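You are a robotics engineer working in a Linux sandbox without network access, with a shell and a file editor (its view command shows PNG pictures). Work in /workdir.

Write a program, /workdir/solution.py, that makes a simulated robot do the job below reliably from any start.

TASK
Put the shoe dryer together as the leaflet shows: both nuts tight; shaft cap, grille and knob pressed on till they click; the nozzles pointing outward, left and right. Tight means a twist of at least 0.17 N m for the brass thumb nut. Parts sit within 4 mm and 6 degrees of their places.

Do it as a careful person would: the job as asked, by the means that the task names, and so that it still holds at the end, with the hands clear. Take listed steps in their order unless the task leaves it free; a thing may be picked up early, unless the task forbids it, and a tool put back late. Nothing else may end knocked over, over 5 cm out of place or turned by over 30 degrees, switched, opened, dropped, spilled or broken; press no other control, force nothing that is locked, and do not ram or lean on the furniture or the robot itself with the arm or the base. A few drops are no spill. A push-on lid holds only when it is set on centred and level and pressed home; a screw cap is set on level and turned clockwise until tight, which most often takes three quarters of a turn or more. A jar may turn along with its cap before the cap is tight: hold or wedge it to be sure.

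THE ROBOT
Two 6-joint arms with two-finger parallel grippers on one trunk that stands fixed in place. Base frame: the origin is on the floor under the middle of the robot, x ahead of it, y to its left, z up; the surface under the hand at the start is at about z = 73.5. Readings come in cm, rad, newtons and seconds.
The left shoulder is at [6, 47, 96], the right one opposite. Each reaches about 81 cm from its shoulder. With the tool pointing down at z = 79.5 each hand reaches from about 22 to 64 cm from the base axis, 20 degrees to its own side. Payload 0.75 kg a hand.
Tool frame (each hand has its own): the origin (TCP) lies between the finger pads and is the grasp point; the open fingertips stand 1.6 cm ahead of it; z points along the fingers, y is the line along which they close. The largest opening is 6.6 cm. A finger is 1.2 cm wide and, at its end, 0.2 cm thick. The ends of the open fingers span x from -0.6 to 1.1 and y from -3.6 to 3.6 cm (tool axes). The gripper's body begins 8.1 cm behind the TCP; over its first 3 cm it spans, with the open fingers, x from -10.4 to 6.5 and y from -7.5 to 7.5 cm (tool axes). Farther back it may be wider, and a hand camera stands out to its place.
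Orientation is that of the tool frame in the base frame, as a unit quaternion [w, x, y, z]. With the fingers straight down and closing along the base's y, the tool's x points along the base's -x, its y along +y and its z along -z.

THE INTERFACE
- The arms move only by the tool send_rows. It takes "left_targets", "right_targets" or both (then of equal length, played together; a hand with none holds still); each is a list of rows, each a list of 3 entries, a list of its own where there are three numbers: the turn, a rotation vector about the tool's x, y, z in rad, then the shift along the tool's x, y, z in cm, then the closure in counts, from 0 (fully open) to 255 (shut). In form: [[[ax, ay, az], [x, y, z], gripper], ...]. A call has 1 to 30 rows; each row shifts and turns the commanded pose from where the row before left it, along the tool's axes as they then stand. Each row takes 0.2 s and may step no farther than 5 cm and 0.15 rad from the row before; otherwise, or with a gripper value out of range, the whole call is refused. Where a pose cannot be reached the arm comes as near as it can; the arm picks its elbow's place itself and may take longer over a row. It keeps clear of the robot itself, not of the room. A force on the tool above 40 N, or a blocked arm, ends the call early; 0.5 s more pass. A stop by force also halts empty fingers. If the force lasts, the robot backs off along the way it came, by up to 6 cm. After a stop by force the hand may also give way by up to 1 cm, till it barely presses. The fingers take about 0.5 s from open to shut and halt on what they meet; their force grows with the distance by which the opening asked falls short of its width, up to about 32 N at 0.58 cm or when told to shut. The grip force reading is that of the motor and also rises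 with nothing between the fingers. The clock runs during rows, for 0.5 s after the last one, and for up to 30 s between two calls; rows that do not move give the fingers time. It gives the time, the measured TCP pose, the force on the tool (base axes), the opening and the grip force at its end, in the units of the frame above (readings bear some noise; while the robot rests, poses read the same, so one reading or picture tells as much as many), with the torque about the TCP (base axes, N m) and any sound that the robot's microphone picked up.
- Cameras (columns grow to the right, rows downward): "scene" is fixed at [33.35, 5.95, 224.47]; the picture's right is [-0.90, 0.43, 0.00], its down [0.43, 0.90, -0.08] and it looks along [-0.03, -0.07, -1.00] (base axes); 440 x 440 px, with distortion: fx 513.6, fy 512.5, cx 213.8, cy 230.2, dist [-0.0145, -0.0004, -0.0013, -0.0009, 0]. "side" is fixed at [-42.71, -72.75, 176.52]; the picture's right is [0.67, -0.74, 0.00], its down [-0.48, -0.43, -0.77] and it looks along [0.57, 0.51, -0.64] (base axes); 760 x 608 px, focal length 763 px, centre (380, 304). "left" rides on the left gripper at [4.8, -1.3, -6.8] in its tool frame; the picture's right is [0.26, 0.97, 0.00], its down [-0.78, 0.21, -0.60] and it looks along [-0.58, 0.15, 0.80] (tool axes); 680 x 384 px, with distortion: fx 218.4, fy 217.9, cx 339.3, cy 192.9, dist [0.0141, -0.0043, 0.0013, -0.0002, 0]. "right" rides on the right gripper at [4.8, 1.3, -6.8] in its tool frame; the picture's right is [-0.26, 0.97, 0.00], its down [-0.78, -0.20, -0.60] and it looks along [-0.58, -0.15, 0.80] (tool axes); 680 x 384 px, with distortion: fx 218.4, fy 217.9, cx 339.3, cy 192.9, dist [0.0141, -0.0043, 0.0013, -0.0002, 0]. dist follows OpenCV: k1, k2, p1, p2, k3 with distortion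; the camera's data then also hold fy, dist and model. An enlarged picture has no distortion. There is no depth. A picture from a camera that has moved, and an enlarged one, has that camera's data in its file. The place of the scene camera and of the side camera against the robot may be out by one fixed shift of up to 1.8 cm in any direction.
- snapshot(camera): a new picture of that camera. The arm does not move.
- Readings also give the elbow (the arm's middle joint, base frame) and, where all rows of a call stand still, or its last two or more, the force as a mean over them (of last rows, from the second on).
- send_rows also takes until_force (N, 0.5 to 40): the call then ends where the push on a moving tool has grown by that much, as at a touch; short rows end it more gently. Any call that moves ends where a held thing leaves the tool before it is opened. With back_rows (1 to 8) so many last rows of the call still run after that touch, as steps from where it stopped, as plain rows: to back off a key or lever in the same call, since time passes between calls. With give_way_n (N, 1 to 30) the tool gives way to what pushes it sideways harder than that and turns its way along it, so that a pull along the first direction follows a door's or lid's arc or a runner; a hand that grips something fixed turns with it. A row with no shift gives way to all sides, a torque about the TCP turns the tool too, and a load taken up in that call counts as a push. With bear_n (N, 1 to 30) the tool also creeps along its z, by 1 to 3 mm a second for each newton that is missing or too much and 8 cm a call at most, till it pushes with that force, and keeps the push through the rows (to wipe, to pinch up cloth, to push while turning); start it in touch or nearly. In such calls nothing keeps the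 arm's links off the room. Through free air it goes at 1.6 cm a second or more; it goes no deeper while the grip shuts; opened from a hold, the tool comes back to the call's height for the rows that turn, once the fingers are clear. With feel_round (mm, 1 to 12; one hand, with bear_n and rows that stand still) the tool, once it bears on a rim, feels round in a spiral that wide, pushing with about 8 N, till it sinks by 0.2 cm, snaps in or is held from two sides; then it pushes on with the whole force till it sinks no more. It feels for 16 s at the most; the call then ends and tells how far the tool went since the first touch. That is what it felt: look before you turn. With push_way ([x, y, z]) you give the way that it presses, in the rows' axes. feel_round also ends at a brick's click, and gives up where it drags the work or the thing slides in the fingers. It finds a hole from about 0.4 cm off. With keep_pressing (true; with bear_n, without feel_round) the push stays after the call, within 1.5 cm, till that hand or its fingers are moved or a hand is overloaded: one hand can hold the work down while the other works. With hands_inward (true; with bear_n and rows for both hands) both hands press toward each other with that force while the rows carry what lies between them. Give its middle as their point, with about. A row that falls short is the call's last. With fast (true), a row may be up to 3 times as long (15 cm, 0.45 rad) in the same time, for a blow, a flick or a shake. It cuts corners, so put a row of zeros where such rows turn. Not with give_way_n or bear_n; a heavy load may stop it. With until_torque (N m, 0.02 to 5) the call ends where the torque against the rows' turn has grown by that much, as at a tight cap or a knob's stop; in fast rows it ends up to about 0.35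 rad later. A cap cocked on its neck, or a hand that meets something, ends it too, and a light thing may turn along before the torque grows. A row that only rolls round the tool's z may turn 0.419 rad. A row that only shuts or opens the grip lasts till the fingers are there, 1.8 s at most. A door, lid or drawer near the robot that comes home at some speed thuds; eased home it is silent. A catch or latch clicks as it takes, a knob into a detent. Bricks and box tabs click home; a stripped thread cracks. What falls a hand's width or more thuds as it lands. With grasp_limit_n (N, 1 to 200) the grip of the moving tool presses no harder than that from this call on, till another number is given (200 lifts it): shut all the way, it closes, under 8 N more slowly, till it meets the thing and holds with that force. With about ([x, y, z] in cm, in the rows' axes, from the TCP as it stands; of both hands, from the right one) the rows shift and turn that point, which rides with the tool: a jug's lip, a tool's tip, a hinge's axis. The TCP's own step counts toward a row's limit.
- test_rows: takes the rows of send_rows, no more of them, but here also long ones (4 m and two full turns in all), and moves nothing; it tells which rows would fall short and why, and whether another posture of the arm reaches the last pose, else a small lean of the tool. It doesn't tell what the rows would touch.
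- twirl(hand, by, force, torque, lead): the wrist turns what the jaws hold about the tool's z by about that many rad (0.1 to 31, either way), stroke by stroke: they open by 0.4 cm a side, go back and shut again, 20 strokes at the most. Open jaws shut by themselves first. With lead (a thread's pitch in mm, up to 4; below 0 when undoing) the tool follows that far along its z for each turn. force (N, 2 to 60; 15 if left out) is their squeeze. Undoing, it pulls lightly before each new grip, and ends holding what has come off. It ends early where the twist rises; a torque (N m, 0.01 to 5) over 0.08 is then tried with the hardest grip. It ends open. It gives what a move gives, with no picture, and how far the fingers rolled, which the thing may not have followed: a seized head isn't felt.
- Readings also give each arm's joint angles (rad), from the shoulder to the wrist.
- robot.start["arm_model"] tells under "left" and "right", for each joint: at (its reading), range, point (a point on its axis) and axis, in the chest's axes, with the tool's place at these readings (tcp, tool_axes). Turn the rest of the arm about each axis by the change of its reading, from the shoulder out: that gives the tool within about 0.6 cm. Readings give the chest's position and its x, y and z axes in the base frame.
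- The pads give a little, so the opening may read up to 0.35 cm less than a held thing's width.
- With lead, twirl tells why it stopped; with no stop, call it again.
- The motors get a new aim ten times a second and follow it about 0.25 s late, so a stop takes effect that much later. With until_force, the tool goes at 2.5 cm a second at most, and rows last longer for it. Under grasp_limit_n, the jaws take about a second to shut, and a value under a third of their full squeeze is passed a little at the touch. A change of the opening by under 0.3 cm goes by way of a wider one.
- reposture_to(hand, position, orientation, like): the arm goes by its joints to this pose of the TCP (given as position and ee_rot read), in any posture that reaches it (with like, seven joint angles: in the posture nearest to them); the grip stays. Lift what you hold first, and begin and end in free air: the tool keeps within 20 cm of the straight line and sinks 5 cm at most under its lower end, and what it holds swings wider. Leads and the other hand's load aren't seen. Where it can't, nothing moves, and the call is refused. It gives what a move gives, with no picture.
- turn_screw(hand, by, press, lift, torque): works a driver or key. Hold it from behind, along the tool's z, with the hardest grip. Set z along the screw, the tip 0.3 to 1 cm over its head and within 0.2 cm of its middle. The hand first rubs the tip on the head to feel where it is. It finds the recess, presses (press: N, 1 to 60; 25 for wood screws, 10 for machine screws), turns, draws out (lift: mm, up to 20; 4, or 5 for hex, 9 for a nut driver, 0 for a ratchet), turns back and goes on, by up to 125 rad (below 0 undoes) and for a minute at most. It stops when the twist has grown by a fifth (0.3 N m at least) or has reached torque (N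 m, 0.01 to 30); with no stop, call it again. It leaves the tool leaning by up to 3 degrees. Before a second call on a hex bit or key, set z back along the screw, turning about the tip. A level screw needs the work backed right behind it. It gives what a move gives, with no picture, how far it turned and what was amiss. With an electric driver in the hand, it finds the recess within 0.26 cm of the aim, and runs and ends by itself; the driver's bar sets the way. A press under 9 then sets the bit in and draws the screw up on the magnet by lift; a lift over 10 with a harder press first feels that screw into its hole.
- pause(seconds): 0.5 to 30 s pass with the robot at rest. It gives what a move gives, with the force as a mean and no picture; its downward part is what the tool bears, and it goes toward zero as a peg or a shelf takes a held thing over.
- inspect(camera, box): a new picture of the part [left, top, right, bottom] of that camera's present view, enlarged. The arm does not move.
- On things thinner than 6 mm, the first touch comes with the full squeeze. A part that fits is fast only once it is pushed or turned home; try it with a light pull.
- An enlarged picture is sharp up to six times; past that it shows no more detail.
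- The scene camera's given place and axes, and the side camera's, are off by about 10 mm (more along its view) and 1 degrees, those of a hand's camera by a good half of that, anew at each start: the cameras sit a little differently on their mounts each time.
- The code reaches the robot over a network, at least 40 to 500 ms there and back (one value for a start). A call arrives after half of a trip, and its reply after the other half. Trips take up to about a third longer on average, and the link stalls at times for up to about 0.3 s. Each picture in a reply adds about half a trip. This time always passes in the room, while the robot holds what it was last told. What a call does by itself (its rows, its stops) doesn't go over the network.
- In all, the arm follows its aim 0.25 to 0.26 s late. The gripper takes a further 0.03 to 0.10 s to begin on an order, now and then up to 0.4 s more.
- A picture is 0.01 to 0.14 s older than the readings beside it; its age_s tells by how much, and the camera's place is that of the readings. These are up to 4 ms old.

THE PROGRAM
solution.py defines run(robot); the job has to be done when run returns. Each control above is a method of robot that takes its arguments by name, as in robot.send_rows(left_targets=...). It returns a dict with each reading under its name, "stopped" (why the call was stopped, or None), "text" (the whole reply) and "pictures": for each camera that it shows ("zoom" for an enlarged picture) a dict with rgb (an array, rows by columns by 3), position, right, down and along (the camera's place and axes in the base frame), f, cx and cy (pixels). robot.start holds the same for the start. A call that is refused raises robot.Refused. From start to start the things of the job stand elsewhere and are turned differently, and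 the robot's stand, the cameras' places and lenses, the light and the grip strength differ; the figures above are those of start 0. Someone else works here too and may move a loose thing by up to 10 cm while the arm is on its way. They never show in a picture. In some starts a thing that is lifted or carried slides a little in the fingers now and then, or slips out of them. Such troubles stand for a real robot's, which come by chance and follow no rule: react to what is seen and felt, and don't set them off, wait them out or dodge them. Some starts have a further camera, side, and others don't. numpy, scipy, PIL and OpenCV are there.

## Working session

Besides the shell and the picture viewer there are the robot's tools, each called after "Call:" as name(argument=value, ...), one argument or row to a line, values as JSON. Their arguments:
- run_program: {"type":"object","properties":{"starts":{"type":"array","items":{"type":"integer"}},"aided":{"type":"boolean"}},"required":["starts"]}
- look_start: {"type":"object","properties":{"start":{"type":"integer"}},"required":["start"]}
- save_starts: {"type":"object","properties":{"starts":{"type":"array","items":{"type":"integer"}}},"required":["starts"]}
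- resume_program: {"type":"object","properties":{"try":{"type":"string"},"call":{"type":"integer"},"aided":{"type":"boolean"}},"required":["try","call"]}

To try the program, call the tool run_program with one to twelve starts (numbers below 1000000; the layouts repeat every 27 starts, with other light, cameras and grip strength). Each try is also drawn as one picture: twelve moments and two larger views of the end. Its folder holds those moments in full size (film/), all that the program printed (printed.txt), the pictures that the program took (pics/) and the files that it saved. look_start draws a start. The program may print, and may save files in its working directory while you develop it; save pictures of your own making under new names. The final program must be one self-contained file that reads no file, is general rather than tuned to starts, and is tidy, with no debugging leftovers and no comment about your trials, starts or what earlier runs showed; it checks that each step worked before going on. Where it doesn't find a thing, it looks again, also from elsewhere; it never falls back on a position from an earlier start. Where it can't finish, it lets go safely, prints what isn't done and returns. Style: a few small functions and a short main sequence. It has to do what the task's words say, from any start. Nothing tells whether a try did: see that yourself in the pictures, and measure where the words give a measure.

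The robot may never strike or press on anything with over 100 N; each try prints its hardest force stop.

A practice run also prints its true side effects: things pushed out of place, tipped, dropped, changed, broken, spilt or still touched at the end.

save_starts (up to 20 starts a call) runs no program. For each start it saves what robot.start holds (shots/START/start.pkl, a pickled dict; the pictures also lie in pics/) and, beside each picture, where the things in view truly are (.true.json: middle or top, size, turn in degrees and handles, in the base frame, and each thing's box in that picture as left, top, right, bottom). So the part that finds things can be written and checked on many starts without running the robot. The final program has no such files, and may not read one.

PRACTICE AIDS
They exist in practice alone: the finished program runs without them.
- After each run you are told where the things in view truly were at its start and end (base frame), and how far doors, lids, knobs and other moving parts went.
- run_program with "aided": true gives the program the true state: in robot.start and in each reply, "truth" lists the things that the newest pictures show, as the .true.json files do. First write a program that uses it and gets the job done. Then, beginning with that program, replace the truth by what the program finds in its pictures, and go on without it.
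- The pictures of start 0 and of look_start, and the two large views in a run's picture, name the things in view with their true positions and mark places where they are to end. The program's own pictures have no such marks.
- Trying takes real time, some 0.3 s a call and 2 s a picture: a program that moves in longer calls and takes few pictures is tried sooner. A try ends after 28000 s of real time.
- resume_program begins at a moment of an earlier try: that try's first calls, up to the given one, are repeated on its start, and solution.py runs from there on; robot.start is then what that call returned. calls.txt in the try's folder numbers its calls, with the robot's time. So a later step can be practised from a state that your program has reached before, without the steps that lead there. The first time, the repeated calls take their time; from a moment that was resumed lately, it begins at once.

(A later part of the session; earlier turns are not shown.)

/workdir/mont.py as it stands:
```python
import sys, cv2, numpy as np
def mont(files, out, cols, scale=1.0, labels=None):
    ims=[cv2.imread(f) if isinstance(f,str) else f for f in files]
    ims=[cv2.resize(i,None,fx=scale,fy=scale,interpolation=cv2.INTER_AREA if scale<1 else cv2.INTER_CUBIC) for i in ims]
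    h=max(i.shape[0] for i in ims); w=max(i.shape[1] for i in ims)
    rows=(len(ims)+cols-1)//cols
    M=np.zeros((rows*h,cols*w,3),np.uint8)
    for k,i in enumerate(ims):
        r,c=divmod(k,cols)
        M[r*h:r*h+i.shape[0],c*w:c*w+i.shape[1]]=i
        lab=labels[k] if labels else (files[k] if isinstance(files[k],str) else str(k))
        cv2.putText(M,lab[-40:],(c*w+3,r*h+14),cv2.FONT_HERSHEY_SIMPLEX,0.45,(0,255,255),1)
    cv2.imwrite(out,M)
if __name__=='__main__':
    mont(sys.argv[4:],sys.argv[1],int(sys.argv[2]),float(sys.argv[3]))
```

View /workdir/v/a.png

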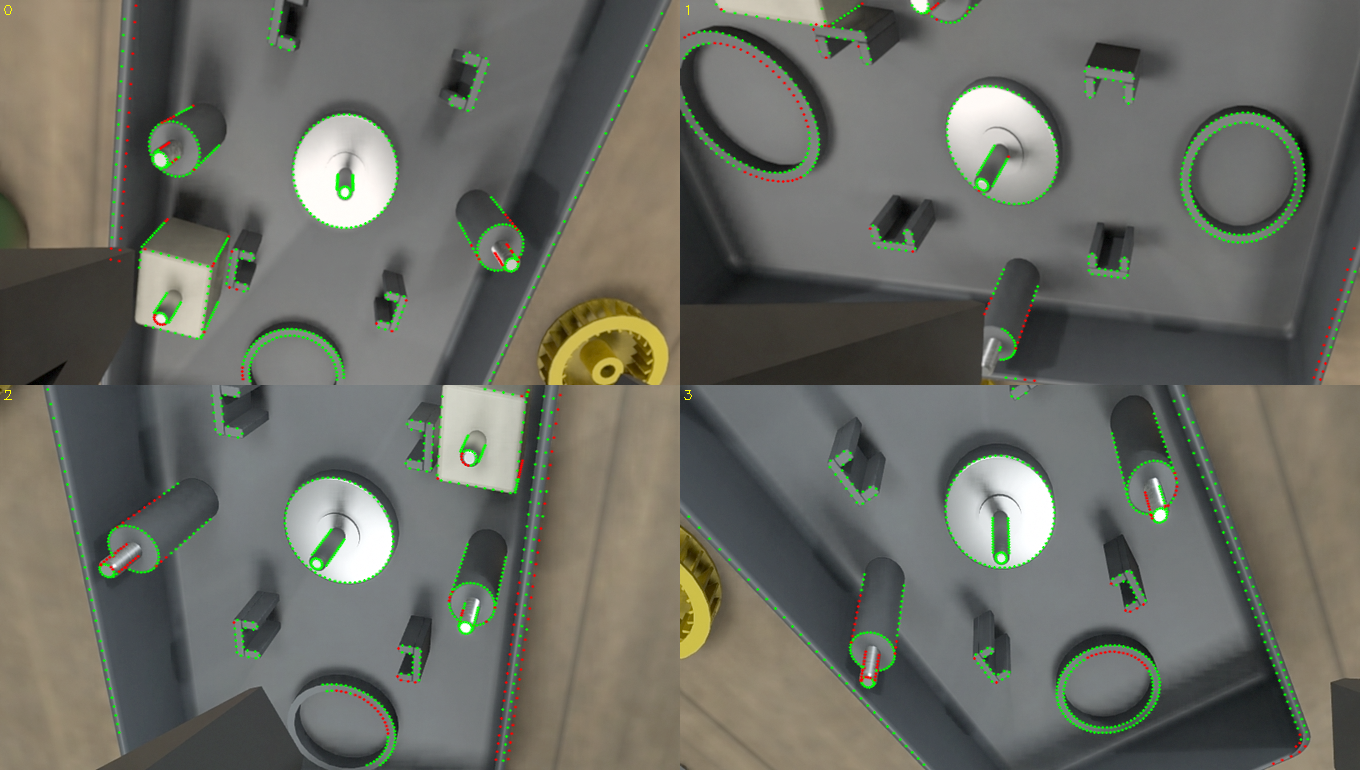

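```bash
cd /workdir && ls -la . src v runs | head -120
```

```text
.:
total 104
drwxr-xr-x  8 agent agent 4096 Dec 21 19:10 .
drwxr-xr-x 22 root  root  4096 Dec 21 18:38 ..
-rw-r--r--  1 agent agent 4267 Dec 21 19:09 cal_models.py
-rw-r--r--  1 agent agent 2235 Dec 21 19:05 calib.py
-rw-r--r--  1 agent agent  950 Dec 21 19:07 dev.py
-rw-r--r--  1 agent agent 3112 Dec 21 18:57 ex.py
-rw-r--r--  1 agent agent  923 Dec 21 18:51 grid.py
-rw-r--r--  1 agent agent  820 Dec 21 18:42 mont.py
-rw-r--r--  1 agent agent 1078 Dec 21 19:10 par_h.pkl
-rw-r--r--  1 agent agent 2323 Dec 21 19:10 par_p.pkl
drwxr-xr-x  2 agent agent 4096 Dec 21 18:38 pics
-rw-r--r--  1 agent agent 1072 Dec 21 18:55 rect.py
drwxr-xr-x 10 agent agent 4096 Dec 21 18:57 runs
drwxr-xr-x 29 agent agent 4096 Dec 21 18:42 shots
-rw-r--r--  1 agent agent 5519 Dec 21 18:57 solution.py
drwxr-xr-x  2 agent agent 4096 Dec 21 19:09 src
drwxr-xr-x  3 agent agent 4096 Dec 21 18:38 start0
-rw-r--r--  1 agent agent  597 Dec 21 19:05 t1.py
-rw-r--r--  1 agent agent  803 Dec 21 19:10 t2.log
-rw-r--r--  1 agent agent  801 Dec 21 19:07 t2.py
-rw-r--r--  1 agent agent 1615 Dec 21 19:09 t3.py
-rw-r--r--  1 agent agent 1128 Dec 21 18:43 truth.py
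drwxr-xr-x  2 agent agent 4096 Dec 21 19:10 v

runs:
total 52
drwxr-xr-x 10 agent agent  4096 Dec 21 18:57 .
drwxr-xr-x  8 agent agent  4096 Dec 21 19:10 ..
drwxr-xr-x  4 agent agent  4096 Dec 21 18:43 003_start2
drwxr-xr-x  4 agent agent  4096 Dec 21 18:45 004_start2
drwxr-xr-x  4 agent agent  4096 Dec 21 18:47 005_start2
drwxr-xr-x  4 agent agent  4096 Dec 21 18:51 006_start2
drwxr-xr-x  4 agent agent 16384 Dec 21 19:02 007_start2
drwxr-xr-x  4 agent agent  4096 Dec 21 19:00 007_start5
drwxr-xr-x  4 agent agent  4096 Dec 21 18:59 007_start7
drwxr-xr-x  4 agent agent  4096 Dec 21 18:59 007_start9

src:
total 28
drwxr-xr-x 2 agent agent 4096 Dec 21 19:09 .
drwxr-xr-x 8 agent agent 4096 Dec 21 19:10 ..
-rw-r--r-- 1 agent agent 8056 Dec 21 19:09 a_geom.py
-rw-r--r-- 1 agent agent 8574 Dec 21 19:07 c_track.py

v:
total 5732
drwxr-xr-x 2 agent agent    4096 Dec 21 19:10 .
drwxr-xr-x 8 agent agent    4096 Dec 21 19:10 ..
-rw-r--r-- 1 agent agent 1371896 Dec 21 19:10 a.png
-rw-r--r-- 1 agent agent 1371896 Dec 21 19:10 b.png
-rw-r--r-- 1 agent agent 3113814 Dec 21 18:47 c.png
```

```bash
cd /workdir && cat src/a_geom.py src/c_track.py
```

```text
import itertools
import math

import cv2
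import numpy as np
from scipy.interpolate import CubicSpline
from scipy.spatial import ConvexHull
from scipy.spatial.transform import Rotation

TABLE = 73.5
UP = np.array([0.0, 0.0, 1.0])
DEG = math.pi / 180
inv = np.linalg.inv
norm = np.linalg.norm


# ---------------------------------------------------------------- poses

def pose(place=(0, 0, 0), axes=None):
    T = np.eye(4)
    T[:3, 3] = place
    if axes is not None:
        T[:3, :3] = axes
    return T


def turn(vector):
    return cv2.Rodrigues(np.array(vector, float))[0]


def turn_of(axes):
    return Rotation.from_matrix(axes).as_rotvec()


def flat(x, y, z, yaw=0.0):
    return pose((x, y, z), turn((0, 0, yaw)))


def yaw_of(T):
    return math.atan2(T[1, 0] - T[0, 1], T[0, 0] + T[1, 1])


def wrap(angle):
    return (angle + math.pi) % (2 * math.pi) - math.pi


def unit(v):
    return v / np.maximum(norm(v, axis=-1, keepdims=True), 1e-9)


def carry(T, points):
    return np.asarray(points, float) @ T[:3, :3].T + T[:3, 3]


def shifted(T, shift):
    return pose(T[:3, 3] + shift, T[:3, :3])


def nudged(T, step, pivot):
    """T shifted by step[:3] and turned by step[3:] about pivot."""
    R = turn(step[3:])
    return pose(pivot + step[:3] + R @ (T[:3, 3] - pivot), R @ T[:3, :3])


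def offset(T, start, point=(0, 0, 0)):
    """Shift of a body point and turn that lead from start to T."""
    return np.r_[carry(T, point) - carry(start, point), turn_of(T[:3, :3] @ start[:3, :3].T)]


def between(a, b):
    """The shortest turn from direction a to direction b."""
    axis = np.cross(a, b)
    return turn(unit(axis) * math.atan2(norm(axis), np.dot(a, b)))


def angle_between(a, b):
    return math.atan2(norm(np.cross(a, b)), np.dot(a, b))


# ---------------------------------------------------------------- shapes

class Hull:
    """A convex solid."""

    def __init__(self, corners, planes=None):
        if planes is None:
            hull = ConvexHull(corners)
            corners = hull.points[hull.vertices]
            planes = np.unique(hull.equations.round(5), axis=0)
        self.corners, self.planes = corners, planes
        self.middle = corners.mean(0)
        self.radius = norm(corners - self.middle, axis=1).max()

    def moved(self, T):
        normals = self.planes[:, :3] @ T[:3, :3].T
        return Hull(carry(T, self.corners), np.c_[normals, self.planes[:, 3] - normals @ T[:3, 3]])

    def gap(self, points):
        return (points @ self.planes[:, :3].T + self.planes[:, 3]).max(-1)

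    def hides(self, points, eye, skin=0.04):
        rays = eye - points
        along = np.clip(((self.middle - points) * rays).sum(1) / (rays * rays).sum(1), 0, 1)
        hidden = norm(points + along[:, None] * rays - self.middle, axis=1) < self.radius
        if hidden.any():
            height = points[hidden] @ self.planes[:, :3].T + self.planes[:, 3] + skin
            rate = rays[hidden] @ self.planes[:, :3].T
            cut = -height / np.where(abs(rate) < 1e-9, 1e-9, rate)
            enter = np.where(rate < 0, cut, 0).max(1)
            hidden[hidden] = np.maximum(enter, 0) < np.where(rate >= 0, cut, 1).min(1)
        return hidden


class Shape:
    """What a thing shows: sharp edges (point, tangent, shade), round sections whose
    outline depends on the view (centre, axis, shade, radius, taper) and solid hulls.
    Shade is 1 where the inner (left) side is the lighter one, -1 the darker, 0 either."""

    def __init__(self, edges=(), sections=(), hulls=()):
        self.edges = np.reshape(edges, (-1, 7))
        self.sections = np.reshape(sections, (-1, 9))
        self.hulls = list(hulls)

    def __add__(self, other):
        return Shape(np.r_[self.edges, other.edges], np.r_[self.sections, other.sections],
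                     self.hulls + other.hulls)

    def moved(self, T):
        def move(rows):
            return np.c_[carry(T, rows[:, :3]), rows[:, 3:6] @ T[:3, :3].T, rows[:, 6:]]
        return Shape(move(self.edges), move(self.sections), [h.moved(T) for h in self.hulls])

    def at(self, *places):
        return sum((self.moved(flat(*p)) for p in places), Shape())

    def corners(self):
        return np.concatenate([h.corners for h in self.hulls])

    def contours(self, eye):
        """Points and tangents of all edges and outlines, as seen from eye."""
        centre, axis, shade, radius, taper = np.split(self.sections, [3, 6, 7, 8], axis=1)
        rise = ((eye - centre) * axis).sum(1, keepdims=True)
        across = eye - centre - rise * axis
        cos = (radius + taper * rise) / np.maximum(norm(across, axis=1, keepdims=True), 1e-6)
        sin = np.sqrt(np.clip(1 - cos ** 2, 0, 1))
        rows = [self.edges]
        for side in (-1, 1):
            out = cos * unit(across) + side * sin * np.cross(axis, unit(across))
            point = centre + radius * out
            tangent = unit(np.cross(eye - point, out - taper * axis))
            rows.append(np.c_[point, tangent, shade][abs(cos[:, 0]) < 0.97])
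        return np.concatenate(rows)


def circle(radius, z, shade=0, count=None):
    a = np.linspace(0, 2 * math.pi, count or 16 + 12 * round(radius * 2), endpoint=False)
    return Shape([(radius * math.cos(t), radius * math.sin(t), z, -math.sin(t), math.cos(t), 0, shade) for t in a])


def path(points, shade=0, spacing=0.25):
    shape = Shape()
    for a, b in itertools.pairwise(np.array(points, float)):
        count = max(1, round(norm(b - a) / spacing))
        shape += Shape([(*(a + (k + 0.5) / count * (b - a)), *unit(b - a), shade) for k in range(count)])
    return shape


def rectangle(x, y, z, shade=0, corner=0.0, spacing=0.25):
    """The level outline from -x to x and -y to y, its corners rounded."""
    angles = np.linspace(0, math.pi / 2, 4 if corner else 1)
    points = [(a * (x - corner) + corner * math.cos(t), b * (y - corner) + corner * math.sin(t), z)
              for k, (a, b) in enumerate([(1, 1), (-1, 1), (-1, -1), (1, -1)]) for t in angles + k * math.pi / 2]
    return path(points + points[:1], shade, spacing)


def solid(*spans):
    return Shape(hulls=[Hull(np.array(list(itertools.product(*spans)), float))])


def block(x, y, low, high, shade=0, spacing=0.25):
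    shape = solid((-x, x), (-y, y), (low, high)) + rectangle(x, y, high, shade, 0, spacing)
    for a, b in itertools.product((-x, x), (-y, y)):
        shape += path([(a, b, low), (a, b, high)], 0, spacing)
    return shape


def cone(r0, z0, r1, z1, shade=0, spacing=0.2):
    count = max(1, round((z1 - z0) / spacing))
    steps = (np.arange(count) + 0.5) / count
    sections = [(0, 0, z0 + s * (z1 - z0), 0, 0, 1, shade, r0 + s * (r1 - r0), (r1 - r0) / (z1 - z0)) for s in steps]
    corners = np.r_[circle(r0, z0, 0, 14).edges, circle(r1, z1, 0, 14).edges][:, :3]
    return Shape(sections=sections, hulls=[Hull(corners)])


def rod(radius, low, high, shade=0, spacing=0.2):
    return cone(radius, low, radius, high, shade, spacing)


def ring(inner, outer, z):
    """A level ring that is lighter than what lies beside it."""
    return circle(inner, z, -1) + circle(outer, z, 1)


def bead(edges, radius, shade=0):
    """A rounded edge whose middle line runs along the given edges."""
    rows = edges.edges
    return Shape(sections=np.c_[rows[:, :6], np.tile((shade, radius, 0), (len(rows), 1))])


def horn(knots, count=28):
    """A bent pipe through the knots (x, z, radius); also the pose of its mouth."""
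    curve = CubicSpline(np.linspace(0, 1, len(knots)), knots)
    steps = np.linspace(0, 1, count + 1)
    sections, frames = [], []
    for (x, z, r), (dx, dz, dr) in zip(curve(steps), curve(steps, 1)):
        frames.append(pose((x, 0, z), turn((0, math.atan2(dx, dz), 0))))
        sections.append((x, 0, z, *frames[-1][:3, 2], 0, r, dr / math.hypot(dx, dz)))
    rims = [circle(s[7] - 0.02, 0, 0, 12).moved(T).edges[:, :3] for s, T in zip(sections, frames)]
    hulls = [Hull(np.r_[a, b]) for a, b in itertools.pairwise(rims[::4])]
    return Shape(sections=sections, hulls=hulls), frames[-1]


# ---------------------------------------------------------------- fitting shapes to pictures

class View:
    """An undistorted picture, its camera's pose and the solids that block it."""

    def __init__(self, picture, camera, blockers=()):
        self.rgb = np.ascontiguousarray(picture["rgb"])
        self.f, self.centre = picture["f"], np.array([picture["cx"], picture["cy"]])
        self.size = np.array(self.rgb.shape[1::-1])
        self.camera, self.blockers = camera, list(blockers)
        self.light = cv2.GaussianBlur(np.log(self.rgb.astype(np.float32) + 20), (0, 0), 0.9)
        gx, gy = (cv2.Sobel(self.light, -1, a, 1 - a, scale=1 / 8) for a in (1, 0))
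        mean = np.full((1, 3), 1 / 3)
        self.tensor = cv2.merge([cv2.transform(g, mean) for g in (gx * gx, gx * gy, gy * gy)])
        self.slope = cv2.merge([cv2.transform(g, mean) for g in (gx, gy)])
        self.faint = max(0.018, 3.0 * math.sqrt(np.median(self.tensor[::4, ::4, 0])))
        self.maps = {}

    def local(self, points):
        return (points - self.camera[:3, 3]) @ self.camera[:3, :3]

    def pixels(self, points):
        p = self.local(points)
        return self.centre + self.f * p[..., :2] / np.maximum(p[..., 2:], 0.1)

    def inside(self, points, margin=3):
        at = self.pixels(points)
        return ((at > margin) & (at < self.size - 1 - margin)).all(-1) & (self.local(points)[..., 2] > 1)

    def on_level(self, pixels, z):
        """Where the rays of these pixels meet the height z."""
        flat_rays = (np.asarray(pixels, float) - self.centre) / self.f
        rays = flat_rays @ self.camera[:3, :2].T + self.camera[:3, 2]
        return self.camera[:3, 3] + rays * (z - self.camera[2, 3]) / np.minimum(rays[..., 2:], -0.05)

    def free(self, points):
        seen = self.inside(points)
        for hull in self.blockers:
            seen[seen] = ~hull.hides(points[seen], self.camera[:3, 3])
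        return seen

    def visible(self, shape, T, most=900):
        """The contour samples of the shape at T (in its own frame) that this view shows."""
        eye = carry(inv(T), self.camera[:3, 3])
        rows = shape.contours(eye)
        rows = rows[self.inside(carry(T, rows[:, :3]))]
        for hull in shape.hulls:
            rows = rows[~hull.hides(rows[:, :3], eye)]
        rows = rows[self.free(carry(T, rows[:, :3]))]
        rows = rows[abs((unit(rows[:, :3] - eye) * rows[:, 3:6]).sum(1)) < 0.985]
        return rows[np.linspace(0, len(rows) - 1, min(len(rows), most)).astype(int)]

    def project(self, rows, T):
        points = carry(T, rows[:, :3])
        at = self.pixels(points)
        along = unit(self.pixels(points + 0.01 * rows[:, 3:6] @ T[:3, :3].T) - at)
        return points, at, np.c_[-along[:, 1], along[:, 0]]

    def sample(self, image, at):
        at = at.astype(np.float32)
        return cv2.remap(image, at[..., 0], at[..., 1], cv2.INTER_LINEAR)

    def contrast(self, tensor, nx, ny):
        """Edge contrast across the normal (nx, ny), less that along it."""
        across = nx * nx * tensor[..., 0] + 2 * nx * ny * tensor[..., 1] + ny * ny * tensor[..., 2]
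        along = tensor[..., 0] + tensor[..., 2] - across
        return np.sqrt(np.maximum(across - 3 * along, 0))

    def nearest_edges(self, at, normals, shades, reach):
        """Per sample: the signed distance to the likeliest edge, and its strength."""
        steps = np.arange(-reach - 1, reach + 2)
        spots = at[:, None] + steps[:, None] * normals[:, None]
        along = 1.5 * np.c_[normals[:, 1], -normals[:, 0]][:, None]
        tensor = sum(self.sample(self.tensor, spots + k * along) for k in (-1, 0, 1)) / 3
        c = self.contrast(tensor, normals[:, :1], normals[:, 1:])
        left, mid, right = c[:, :-2], c[:, 1:-1], c[:, 2:]
        rise = (self.sample(self.slope, spots[:, 1:-1]) * normals[:, None]).sum(2) * shades[:, None]
        strength = (mid / (mid + 0.5 * self.faint)) ** 2 * ((mid > left) & (mid >= right) & (rise <= 0))
        best = np.arange(len(at)), (strength * np.exp(-(steps[1:-1] / (1.3 * reach)) ** 2)).argmax(1)
        fine = 0.5 * (left - right)[best] / np.minimum((left - 2 * mid + right)[best], -1e-9)
        return steps[1:-1][best[1]] + np.clip(fine, -0.5, 0.5), strength[best]

    def edge_maps(self, cell):
        """Coarse maps of edge strength for eight directions."""
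        if cell not in self.maps:
            maps = []
            for a in np.arange(8) * math.pi / 8:
                c = self.contrast(self.tensor, math.cos(a), math.sin(a))
                c = cv2.dilate(c * c / (c * c + 2 * self.faint ** 2), np.ones((cell + 1, cell + 1)))
                maps.append(cv2.GaussianBlur(c[cell // 2::cell, cell // 2::cell], (0, 0), 0.6))
            self.maps[cell] = np.array(maps)
        return self.maps[cell]

    def best_shifts(self, shape, T, reach, count):
        """Poses, shifted across the view by up to reach cm, whose edges match best."""
        rows = self.visible(shape, T, 260)
        if len(rows) < 12:
            return []
        points, at, normals = self.project(rows, T)
        scale = self.f / self.local(points)[:, 2].mean()
        cell = int(np.clip(math.sqrt(reach * scale) / 2, 2, 8))
        n = math.ceil(reach * scale / cell)
        maps = np.pad(self.edge_maps(cell), ((0, 0), (n, n + 1), (n, n + 1)))
        bins = np.round(np.arctan2(normals[:, 1], normals[:, 0]) * 8 / math.pi).astype(int) % 8
        score = sum(maps[b, v:v + 2 * n + 1, u:u + 2 * n + 1] for b, (u, v) in zip(bins, (at // cell).astype(int)))
        peaks = np.argwhere(score == cv2.dilate(score, np.ones((5, 5))))
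        peaks = sorted(peaks, key=lambda p: -score[tuple(p)])[:count]
        eye, middle = self.camera[:3, 3], points.mean(0)
        aims = [middle + self.camera[:3, :2] @ ((p[::-1] - n) * cell / scale) for p in peaks]
        return [pose(eye, between(middle - eye, aim - eye)) @ pose(-eye) @ T for aim in aims]


class Fit:
    """A fitted pose, the share of its edges that were found, and its uncertainty."""

    def __init__(self, T, score=0.0, count=0, spread=None):
        self.T, self.score, self.count = T, score, count
        self.spread = np.full(6, 9.0) if spread is None else spread


def doubt(shift, tilt, axes=np.eye(3)):
    """Information matrix for a pose known to shift (cm) and tilt (degrees) along axes."""
    sigma = np.r_[np.broadcast_to(shift, 3), np.broadcast_to(tilt, 3) * DEG]
    frame = np.kron(np.eye(2), axes)
    return frame @ np.diag(sigma ** -2.0) @ frame.T


def edge_equations(view, rows, T, pivot, reach):
    points, at, normals = view.project(rows, T)
    miss, strength = view.nearest_edges(at, normals, rows[:, 6], reach)
    p = view.local(points)
    pull = np.c_[normals, -(normals * p[:, :2]).sum(1) / p[:, 2]] * (view.f / p[:, 2:]) @ view.camera[:3, :3].T
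    return np.c_[pull, np.cross(points - pivot, pull)], miss, strength, view.f / p[:, 2]


def refine(shape, views, T, prior, information, reaches=(9, 6, 4, 3, 2, 2)):
    """Move T till the shape's edges lie on those of the views."""
    middle = shape.corners().mean(0)
    for k, reach in enumerate(reaches):
        if k % 2 == 0:
            seen = [(v, rows) for v in views for rows in [v.visible(shape, T)] if len(rows) > 5]
        if not seen:
            return Fit(T)
        pivot = carry(T, middle)
        parts = [edge_equations(v, rows, T, pivot, reach) for v, rows in seen]
        J, miss, strength, scale = (np.concatenate(p) for p in zip(*parts))
        noise = np.hypot(0.6, 0.012 * scale)
        drift, step = offset(T, prior, middle), np.zeros(6)
        for width in (0.6 * reach, 0.35 * reach, 0.2 * reach):
            weight = strength / (1 + ((miss - J @ step) / np.hypot(width, noise)) ** 2) ** 2
            weight *= 0.15 / (noise ** 2 + 0.01 * reach ** 2)
            H = J.T @ (J * weight[:, None]) + information
            step = np.linalg.solve(H, J.T @ (weight * miss) - information @ drift)
        T = nudged(T, step, pivot)
    score = np.mean(strength * np.exp(-0.5 * ((miss - J @ step) / (1.6 * noise)) ** 2))
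    return Fit(T, score, len(miss), np.sqrt(np.diag(inv(H))))


def locate(shape, views, prior, information, reach=0.0, tries=3):
    """The best fit within about reach cm of the prior pose."""
    starts = [prior] + (views[0].best_shifts(shape, prior, reach, tries) if reach else [])
    fits = [refine(shape, views, T, prior, information) for T in starts]
    most = max(f.count for f in fits)
    return max(fits, key=lambda f: f.score * min(1, f.count / (0.6 * most + 1)))
```

```bash
cd /workdir && cat cal_models.py dev.py ex.py
```

```text
def m_housing():
    rim,fl=6.0,0.4
    s=bead(rectangle(13.3,P('oy',7.3),5.8,0,P('cr',0.8),0.4),P('rim_r',0.2))
    for k in(-1,1):
        s+=solid((-12.6,12.6),(k*7.05,k*7.55),(0.2,5.8))+solid((k*13.05,k*13.55),(-6.6,6.6),(0.2,5.8))
    s+=rectangle(P('bx',13.45),P('by',7.45),0.1,-1,1.0,0.5)+solid((-13.2,13.2),(-7.2,7.2),(0,1))
    s+=ring(P('ring_i',2.12),P('ring_o',2.43),P('ring_z',1.45)).at((P('ring_x',9.3),0,0),(-P('ring_x',9.3),0,0))
    s+=circle(P('mot_r',2.05),P('mot_z',1.5),1)+cone(P('sh_r',0.29),1.7,P('sh_r',0.29),4.5,-1)+circle(P('sh_r2',0.2),P('sh_z',4.75),1)
    s+=(rod(P('post_r',0.8),fl,6,-1,0.4)+circle(P('post_r',0.8),P('post_z',6),0)+rod(P('stud_r',0.25),6,7.9,0)+circle(P('stud_r2',0.21),P('stud_z',7.9),1)).at((0,P('post_y',5.6),0),(0,-P('post_y',5.6),0))
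    s+=block(P('tb_a',1.5),P('tb_b',1.28),fl,P('tb_z',5.15),1,0.3).at((P('tb_x',5.25),P('tb_y',-5.3),0))+(rod(P('ts_r',0.3),5.2,7.3,-1)+circle(P('ts_r2',0.22),P('ts_z',7.3),1)).at((P('ts_x',5.25),P('ts_y',-5.2),0))
    gx,go,gi,y0,y1,y2,gz=P('g_x',4.25),P('g_o',0.8),P('g_i',0.5),P('g_y0',2.7),P('g_y1',3.3),P('g_y2',3.6),P('g_z',3.37)
    pts=[(-go,y0),(-go,y2),(go,y2),(go,y0),(gi,y0),(gi,y1),(-gi,y1),(-gi,y0),(-go,y0)][::-1]
    g=path([(*a,gz) for a in pts],1)
    s+=g.at((gx,0,0),(gx,0,0,math.pi),(-gx,0,0),(-gx,0,0,math.pi))
    return s
def fingers(width):
    h=[]
    for k in(-1,1):
        w=width/2
        h.append(Hull(np.array([(x,k*(w+y),z) for z,xs,ys in((1.8,(-.9,1.2),(-.15,.5)),(-5.0,(-3.3,3.3),(-.15,3.0)),(-8,(-3,3),(0,2.8))) for x in xs for y in ys])))
    return h

def m_lid():
    t=P('l_t',0.4)
    s=solid((-13.5,13.5),(-7.5,7.5),(0,t))+rectangle(13.5,P('l_y',7.5),t,1,0,0.4)+circle(P('l_c',2.4),t,-1)
    s+=circle(P('l_h',0.37),t,-1).at((0,P('l_hy',5.6),0),(0,-P('l_hy',5.6),0))+circle(P('l_k',0.45),t,-1).at((P('l_kx',5.2),P('l_ky',-5.2),0))
    sp=rod(P('l_r',1.35),t,P('l_z1',2.1))+cone(P('l_r',1.35),P('l_z1',2.1),P('l_r2',1.18),2.6)+ring(P('l_ri',1.0),P('l_r2',1.18),2.6)+circle(P('l_r',1.35),t,-1)
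    x,y=P('l_sx',10.4),P('l_sy',4.0)
    return s+sp.at((x,y,0),(x,-y,0),(-x,y,0),(-x,-y,0))
def m_fan():
    return Shape(hulls=rod(2.7,0,P('f_z',2.2)).hulls)+ring(P('f_i',2.05),2.7,P('f_z',2.2))+ring(P('f_h',0.34),P('f_hub',0.7),P('f_hz',2.2))+circle(P('f_rb',2.7),0)+circle(2.7,P('f_z2',2.0),1)
def m_cap():
    return rod(0.7,0,P('c_z',1.15),0,0.1)+circle(P('c_rb',0.68),0,0,40)+circle(0.7,P('c_z',1.15),0,40)+cone(0.7,P('c_z',1.15),P('c_r',0.38),P('c_t',1.5))+circle(P('c_r',0.38),P('c_t',1.5),1,30)
def m_pot():
    return rod(2.0,0,P('p_z',4.0))+circle(P('p_rb',1.95),0.05)+bead(circle(P('p_r',1.8),P('p_z',4.0)),0.2)+Shape(hulls=rod(1.85,4,4.2).hulls)
def m_nut():
    return rod(P('n_r',1.2),0,P('n_z',0.9),0,0.1)+circle(P('n_rb',1.18),0,0,50)+circle(1.17,P('n_z',0.9),0,70)+circle(P('n_h',0.3),P('n_z',0.9),-1,30)
def m_knob():
    return rod(1.2,0,P('k_z',1.35),0,0.1)+circle(P('k_rb',1.18),0,0,50)+circle(P('k_r',1.15),P('k_t',1.5),1,70)
def m_grille():
    z=P('gr_z',1.1)
    s=rod(2.8,P('gr_f',0.4),z)+circle(2.8,P('gr_f',0.4))+circle(2.8,z)+circle(P('gr_i',2.2),z)+rod(P('gr_p',2.3),0,0.4)
    for k,r in enumerate((1.75,1.6,1.15,1.0,0.55)): s+=circle(P('gr_%d'%k,r),P('gr_z2',1.1))
    return s
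def tube(h,k):
    return rod(1.7,0,h+P(k+'z',-2.0),-1)+circle(P(k+'rb',1.68),0,-1)+circle(P(k+'rs',1.65),h+P(k+'z',-2.0))+rod(P(k+'r',1.25),h-2,h-0.3)+circle(P(k+'ro',1.15),h+P(k+'t',-0.05))+circle(P(k+'ri',1.0),h+P(k+'t',-0.05),-1)
def m_short(): return tube(8.2,'s_')
def m_long(): return tube(14.2,'g_t')
def m_filter():
    s=block(3.2,P('fi_y',0.4),0,4.8,1)
    for k in(0,math.pi):
        a,b,z0,z1,y=P('fi_a',0.13),P('fi_b',2.75),P('fi_z0',0.45),P('fi_z1',4.35),-P('fi_y',0.4)
        for x0,x1 in((a,b),(-b,-a)): s+=path([(x0,y,z0),(x1,y,z0),(x1,y,z1),(x0,y,z1),(x0,y,z0)],-1).at((0,0,0,k))
    return s
def m_nozzle():
    kn=[(P('z_x0',0),P('z_z0',2.4),P('z_r0',1.6))]+[(P('z_x%d'%i,x),P('z_z%d'%i,z),P('z_r%d'%i,r)) for i,(x,z,r) in enumerate([(0.25,4.0,1.6),(1.2,5.3,1.5),(2.6,6.05,1.3),(4.2,6.35,1.0)],1)]
    h,M=horn(kn)
    m=(circle(P('z_mi',0.8),0,-1,40)+circle(P('z_mo',0.98),0,0,40)).moved(M@pose((0,0,P('z_md',0.0)),turn((0,P('z_ma',0.0),0))))
    return h+m+rod(P('z_rb',1.68),0,2.4)+circle(P('z_rc',1.66),0)
import sys,pickle,glob,time,os
sys.path.insert(0,'/workdir')
from mont import mont
PAR={}
def P(n,v): return PAR.setdefault(n,v)
for f in sorted(glob.glob('/workdir/src/[a-c]_*.py')): exec(compile(open(f).read(),f,'exec'))
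np.set_printoptions(precision=2,suppress=True,linewidth=200)
def quat(q): return Rotation.from_quat([q[1],q[2],q[3],q[0]]).as_matrix()
def campose(p):
    u,_,v=np.linalg.svd(np.c_[p['right'],p['down'],p['along']]); return pose(p['position'],u@v)
def load(f): return pickle.load(open(f,'rb'))
def overlay(view,shape,T,col=(0,255,0),im=None,gamma=0.7):
    if im is None: im=(255*(view.rgb[:,:,::-1]/255.)**gamma).astype('u1').copy()
    rows=view.visible(shape,T,3000)
    if len(rows):
        _,at,n=view.project(rows,T); d,s=view.nearest_edges(at,n,rows[:,6],3)
        for a,dd,ss in zip(at,d,s): cv2.circle(im,tuple(np.round(a*4).astype(int)),3,col if abs(dd)<1.5 and ss>.25 else (0,0,255),-1,cv2.LINE_AA,2)
    return im
import numpy as np, cv2, time, pickle
from scipy.spatial.transform import Rotation as Rot
np.set_printoptions(precision=2,suppress=True,linewidth=200)
def quat(q): return Rot.from_quat([q[1],q[2],q[3],q[0]]).as_matrix()
def down(yaw=0,tilt=0):
    return (Rot.from_euler('z',yaw,degrees=True)*Rot.from_euler('y',180-tilt,degrees=True)).as_matrix()
class Arm:
    def __init__(s,robot,name):
        s.robot=robot; s.name=name; s.r=robot.start; s.p,s.R=s.pose(); s.g=0
    def pose(s): return np.array(s.r[s.name+'_position']),quat(s.r[s.name+'_ee_rot'])
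    def rows(s,p,R,g,step=4,n=None):
        rv=Rot.from_matrix(s.R.T@R).as_rotvec()
        n=n or int(max(1,np.ceil(np.linalg.norm(p-s.p)/step),np.ceil(np.linalg.norm(rv)/0.14)))
        out=[];Rc=s.R
        for i in range(n):
            out.append([list(map(float,rv/n)),list(map(float,Rc.T@(p-s.p)/n)),int(g)])
            Rc=Rc@Rot.from_rotvec(rv/n).as_matrix()
        return out
    def go(s,p=None,R=None,g=None,step=4,n=None,quiet=False,**kw):
        p=s.p if p is None else np.array(p,float); R=s.R if R is None else R
        if g is not None: s.g=g
        rows=s.rows(p,R,s.g,step,n)
        t=time.time()
        for i in range(0,len(rows),30):
            s.r=s.robot.send_rows(**{s.name+'_targets':rows[i:i+30]},**kw)
        s.p,s.R=p,R
        if not quiet: s.say('%.1fs'%(time.time()-t))
        return s.r
    def say(s,x=''):
        pm,Rm=s.pose(); r=s.r;n=s.name
        print(n,'cmd',s.p,'err',pm-s.p,'rot',np.degrees(Rot.from_matrix(Rm@s.R.T).as_rotvec()),'F',r[n+'_contact_force'],'w',r[n+'_grip_width'],r[n+'_grasp_force'],r['stopped'],'t',r['clock'],x)
def save(n,r,c='zoom'):
    p=r['pictures'][c]
    cv2.imwrite(n+'.png',p['rgb'][:,:,::-1]); pickle.dump(dict(p,truth=r.get('truth'),r={k:v for k,v in r.items() if k not in('pictures','truth')}),open(n+'.pkl','wb'))
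def proj(p,X):
    d=np.array(X,float)-p['position']; z=d@p['along']
    return np.array([p['cx']+p['f']*(d@p['right'])/z,p['cy']+p.get('fy',p['f'])*(d@p['down'])/z])
def zoom(robot,cam,p,X,rad,name):
    u=proj(p,X); h,w=p['rgb'].shape[:2]
    s=rad*p['f']/((np.array(X)-p['position'])@p['along'])
    a=s*w/h
    box=[max(0,u[0]-a),max(0,u[1]-s),min(w,u[0]+a),min(h,u[1]+s)]
    r=robot.inspect(camera=cam,box=[int(round(b)) for b in box]); save(name,r); return r
SH={'left':np.array([6,47,96.]),'right':np.array([6,-47,96.])}
def reach_ok(n,p,R): return np.linalg.norm(p-19.97*R[:,2]-SH[n])<59.8
def shot(A,name,X=None,rad=None):
    robot=A.robot
    if X is None: r=robot.inspect(camera=A.name,box=[0,0,680,384]); A.full=r['pictures']['zoom']
    else:
        p=A.full; u=proj(p,X); s=max(32,rad*p['f']/((np.array(X)-p['position'])@p['along'])); a=s*680/384
        if s>190: return
        u=np.clip(u,[a,s],[680-a,384-s])
        r=robot.inspect(camera=A.name,box=[int(round(b)) for b in (u[0]-a,u[1]-s,u[0]+a,u[1]+s)])
    r=dict(r); r.update({k:v for k,v in A.r.items() if k not in('pictures','truth','text')}); r['cmd']=(A.p,A.R); r['hand']=A.name; r['X']=X
    save(name,r)
def az(n,p): return np.degrees(np.arctan2(p[1]-SH[n][1],p[0]-SH[n][0]))
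```

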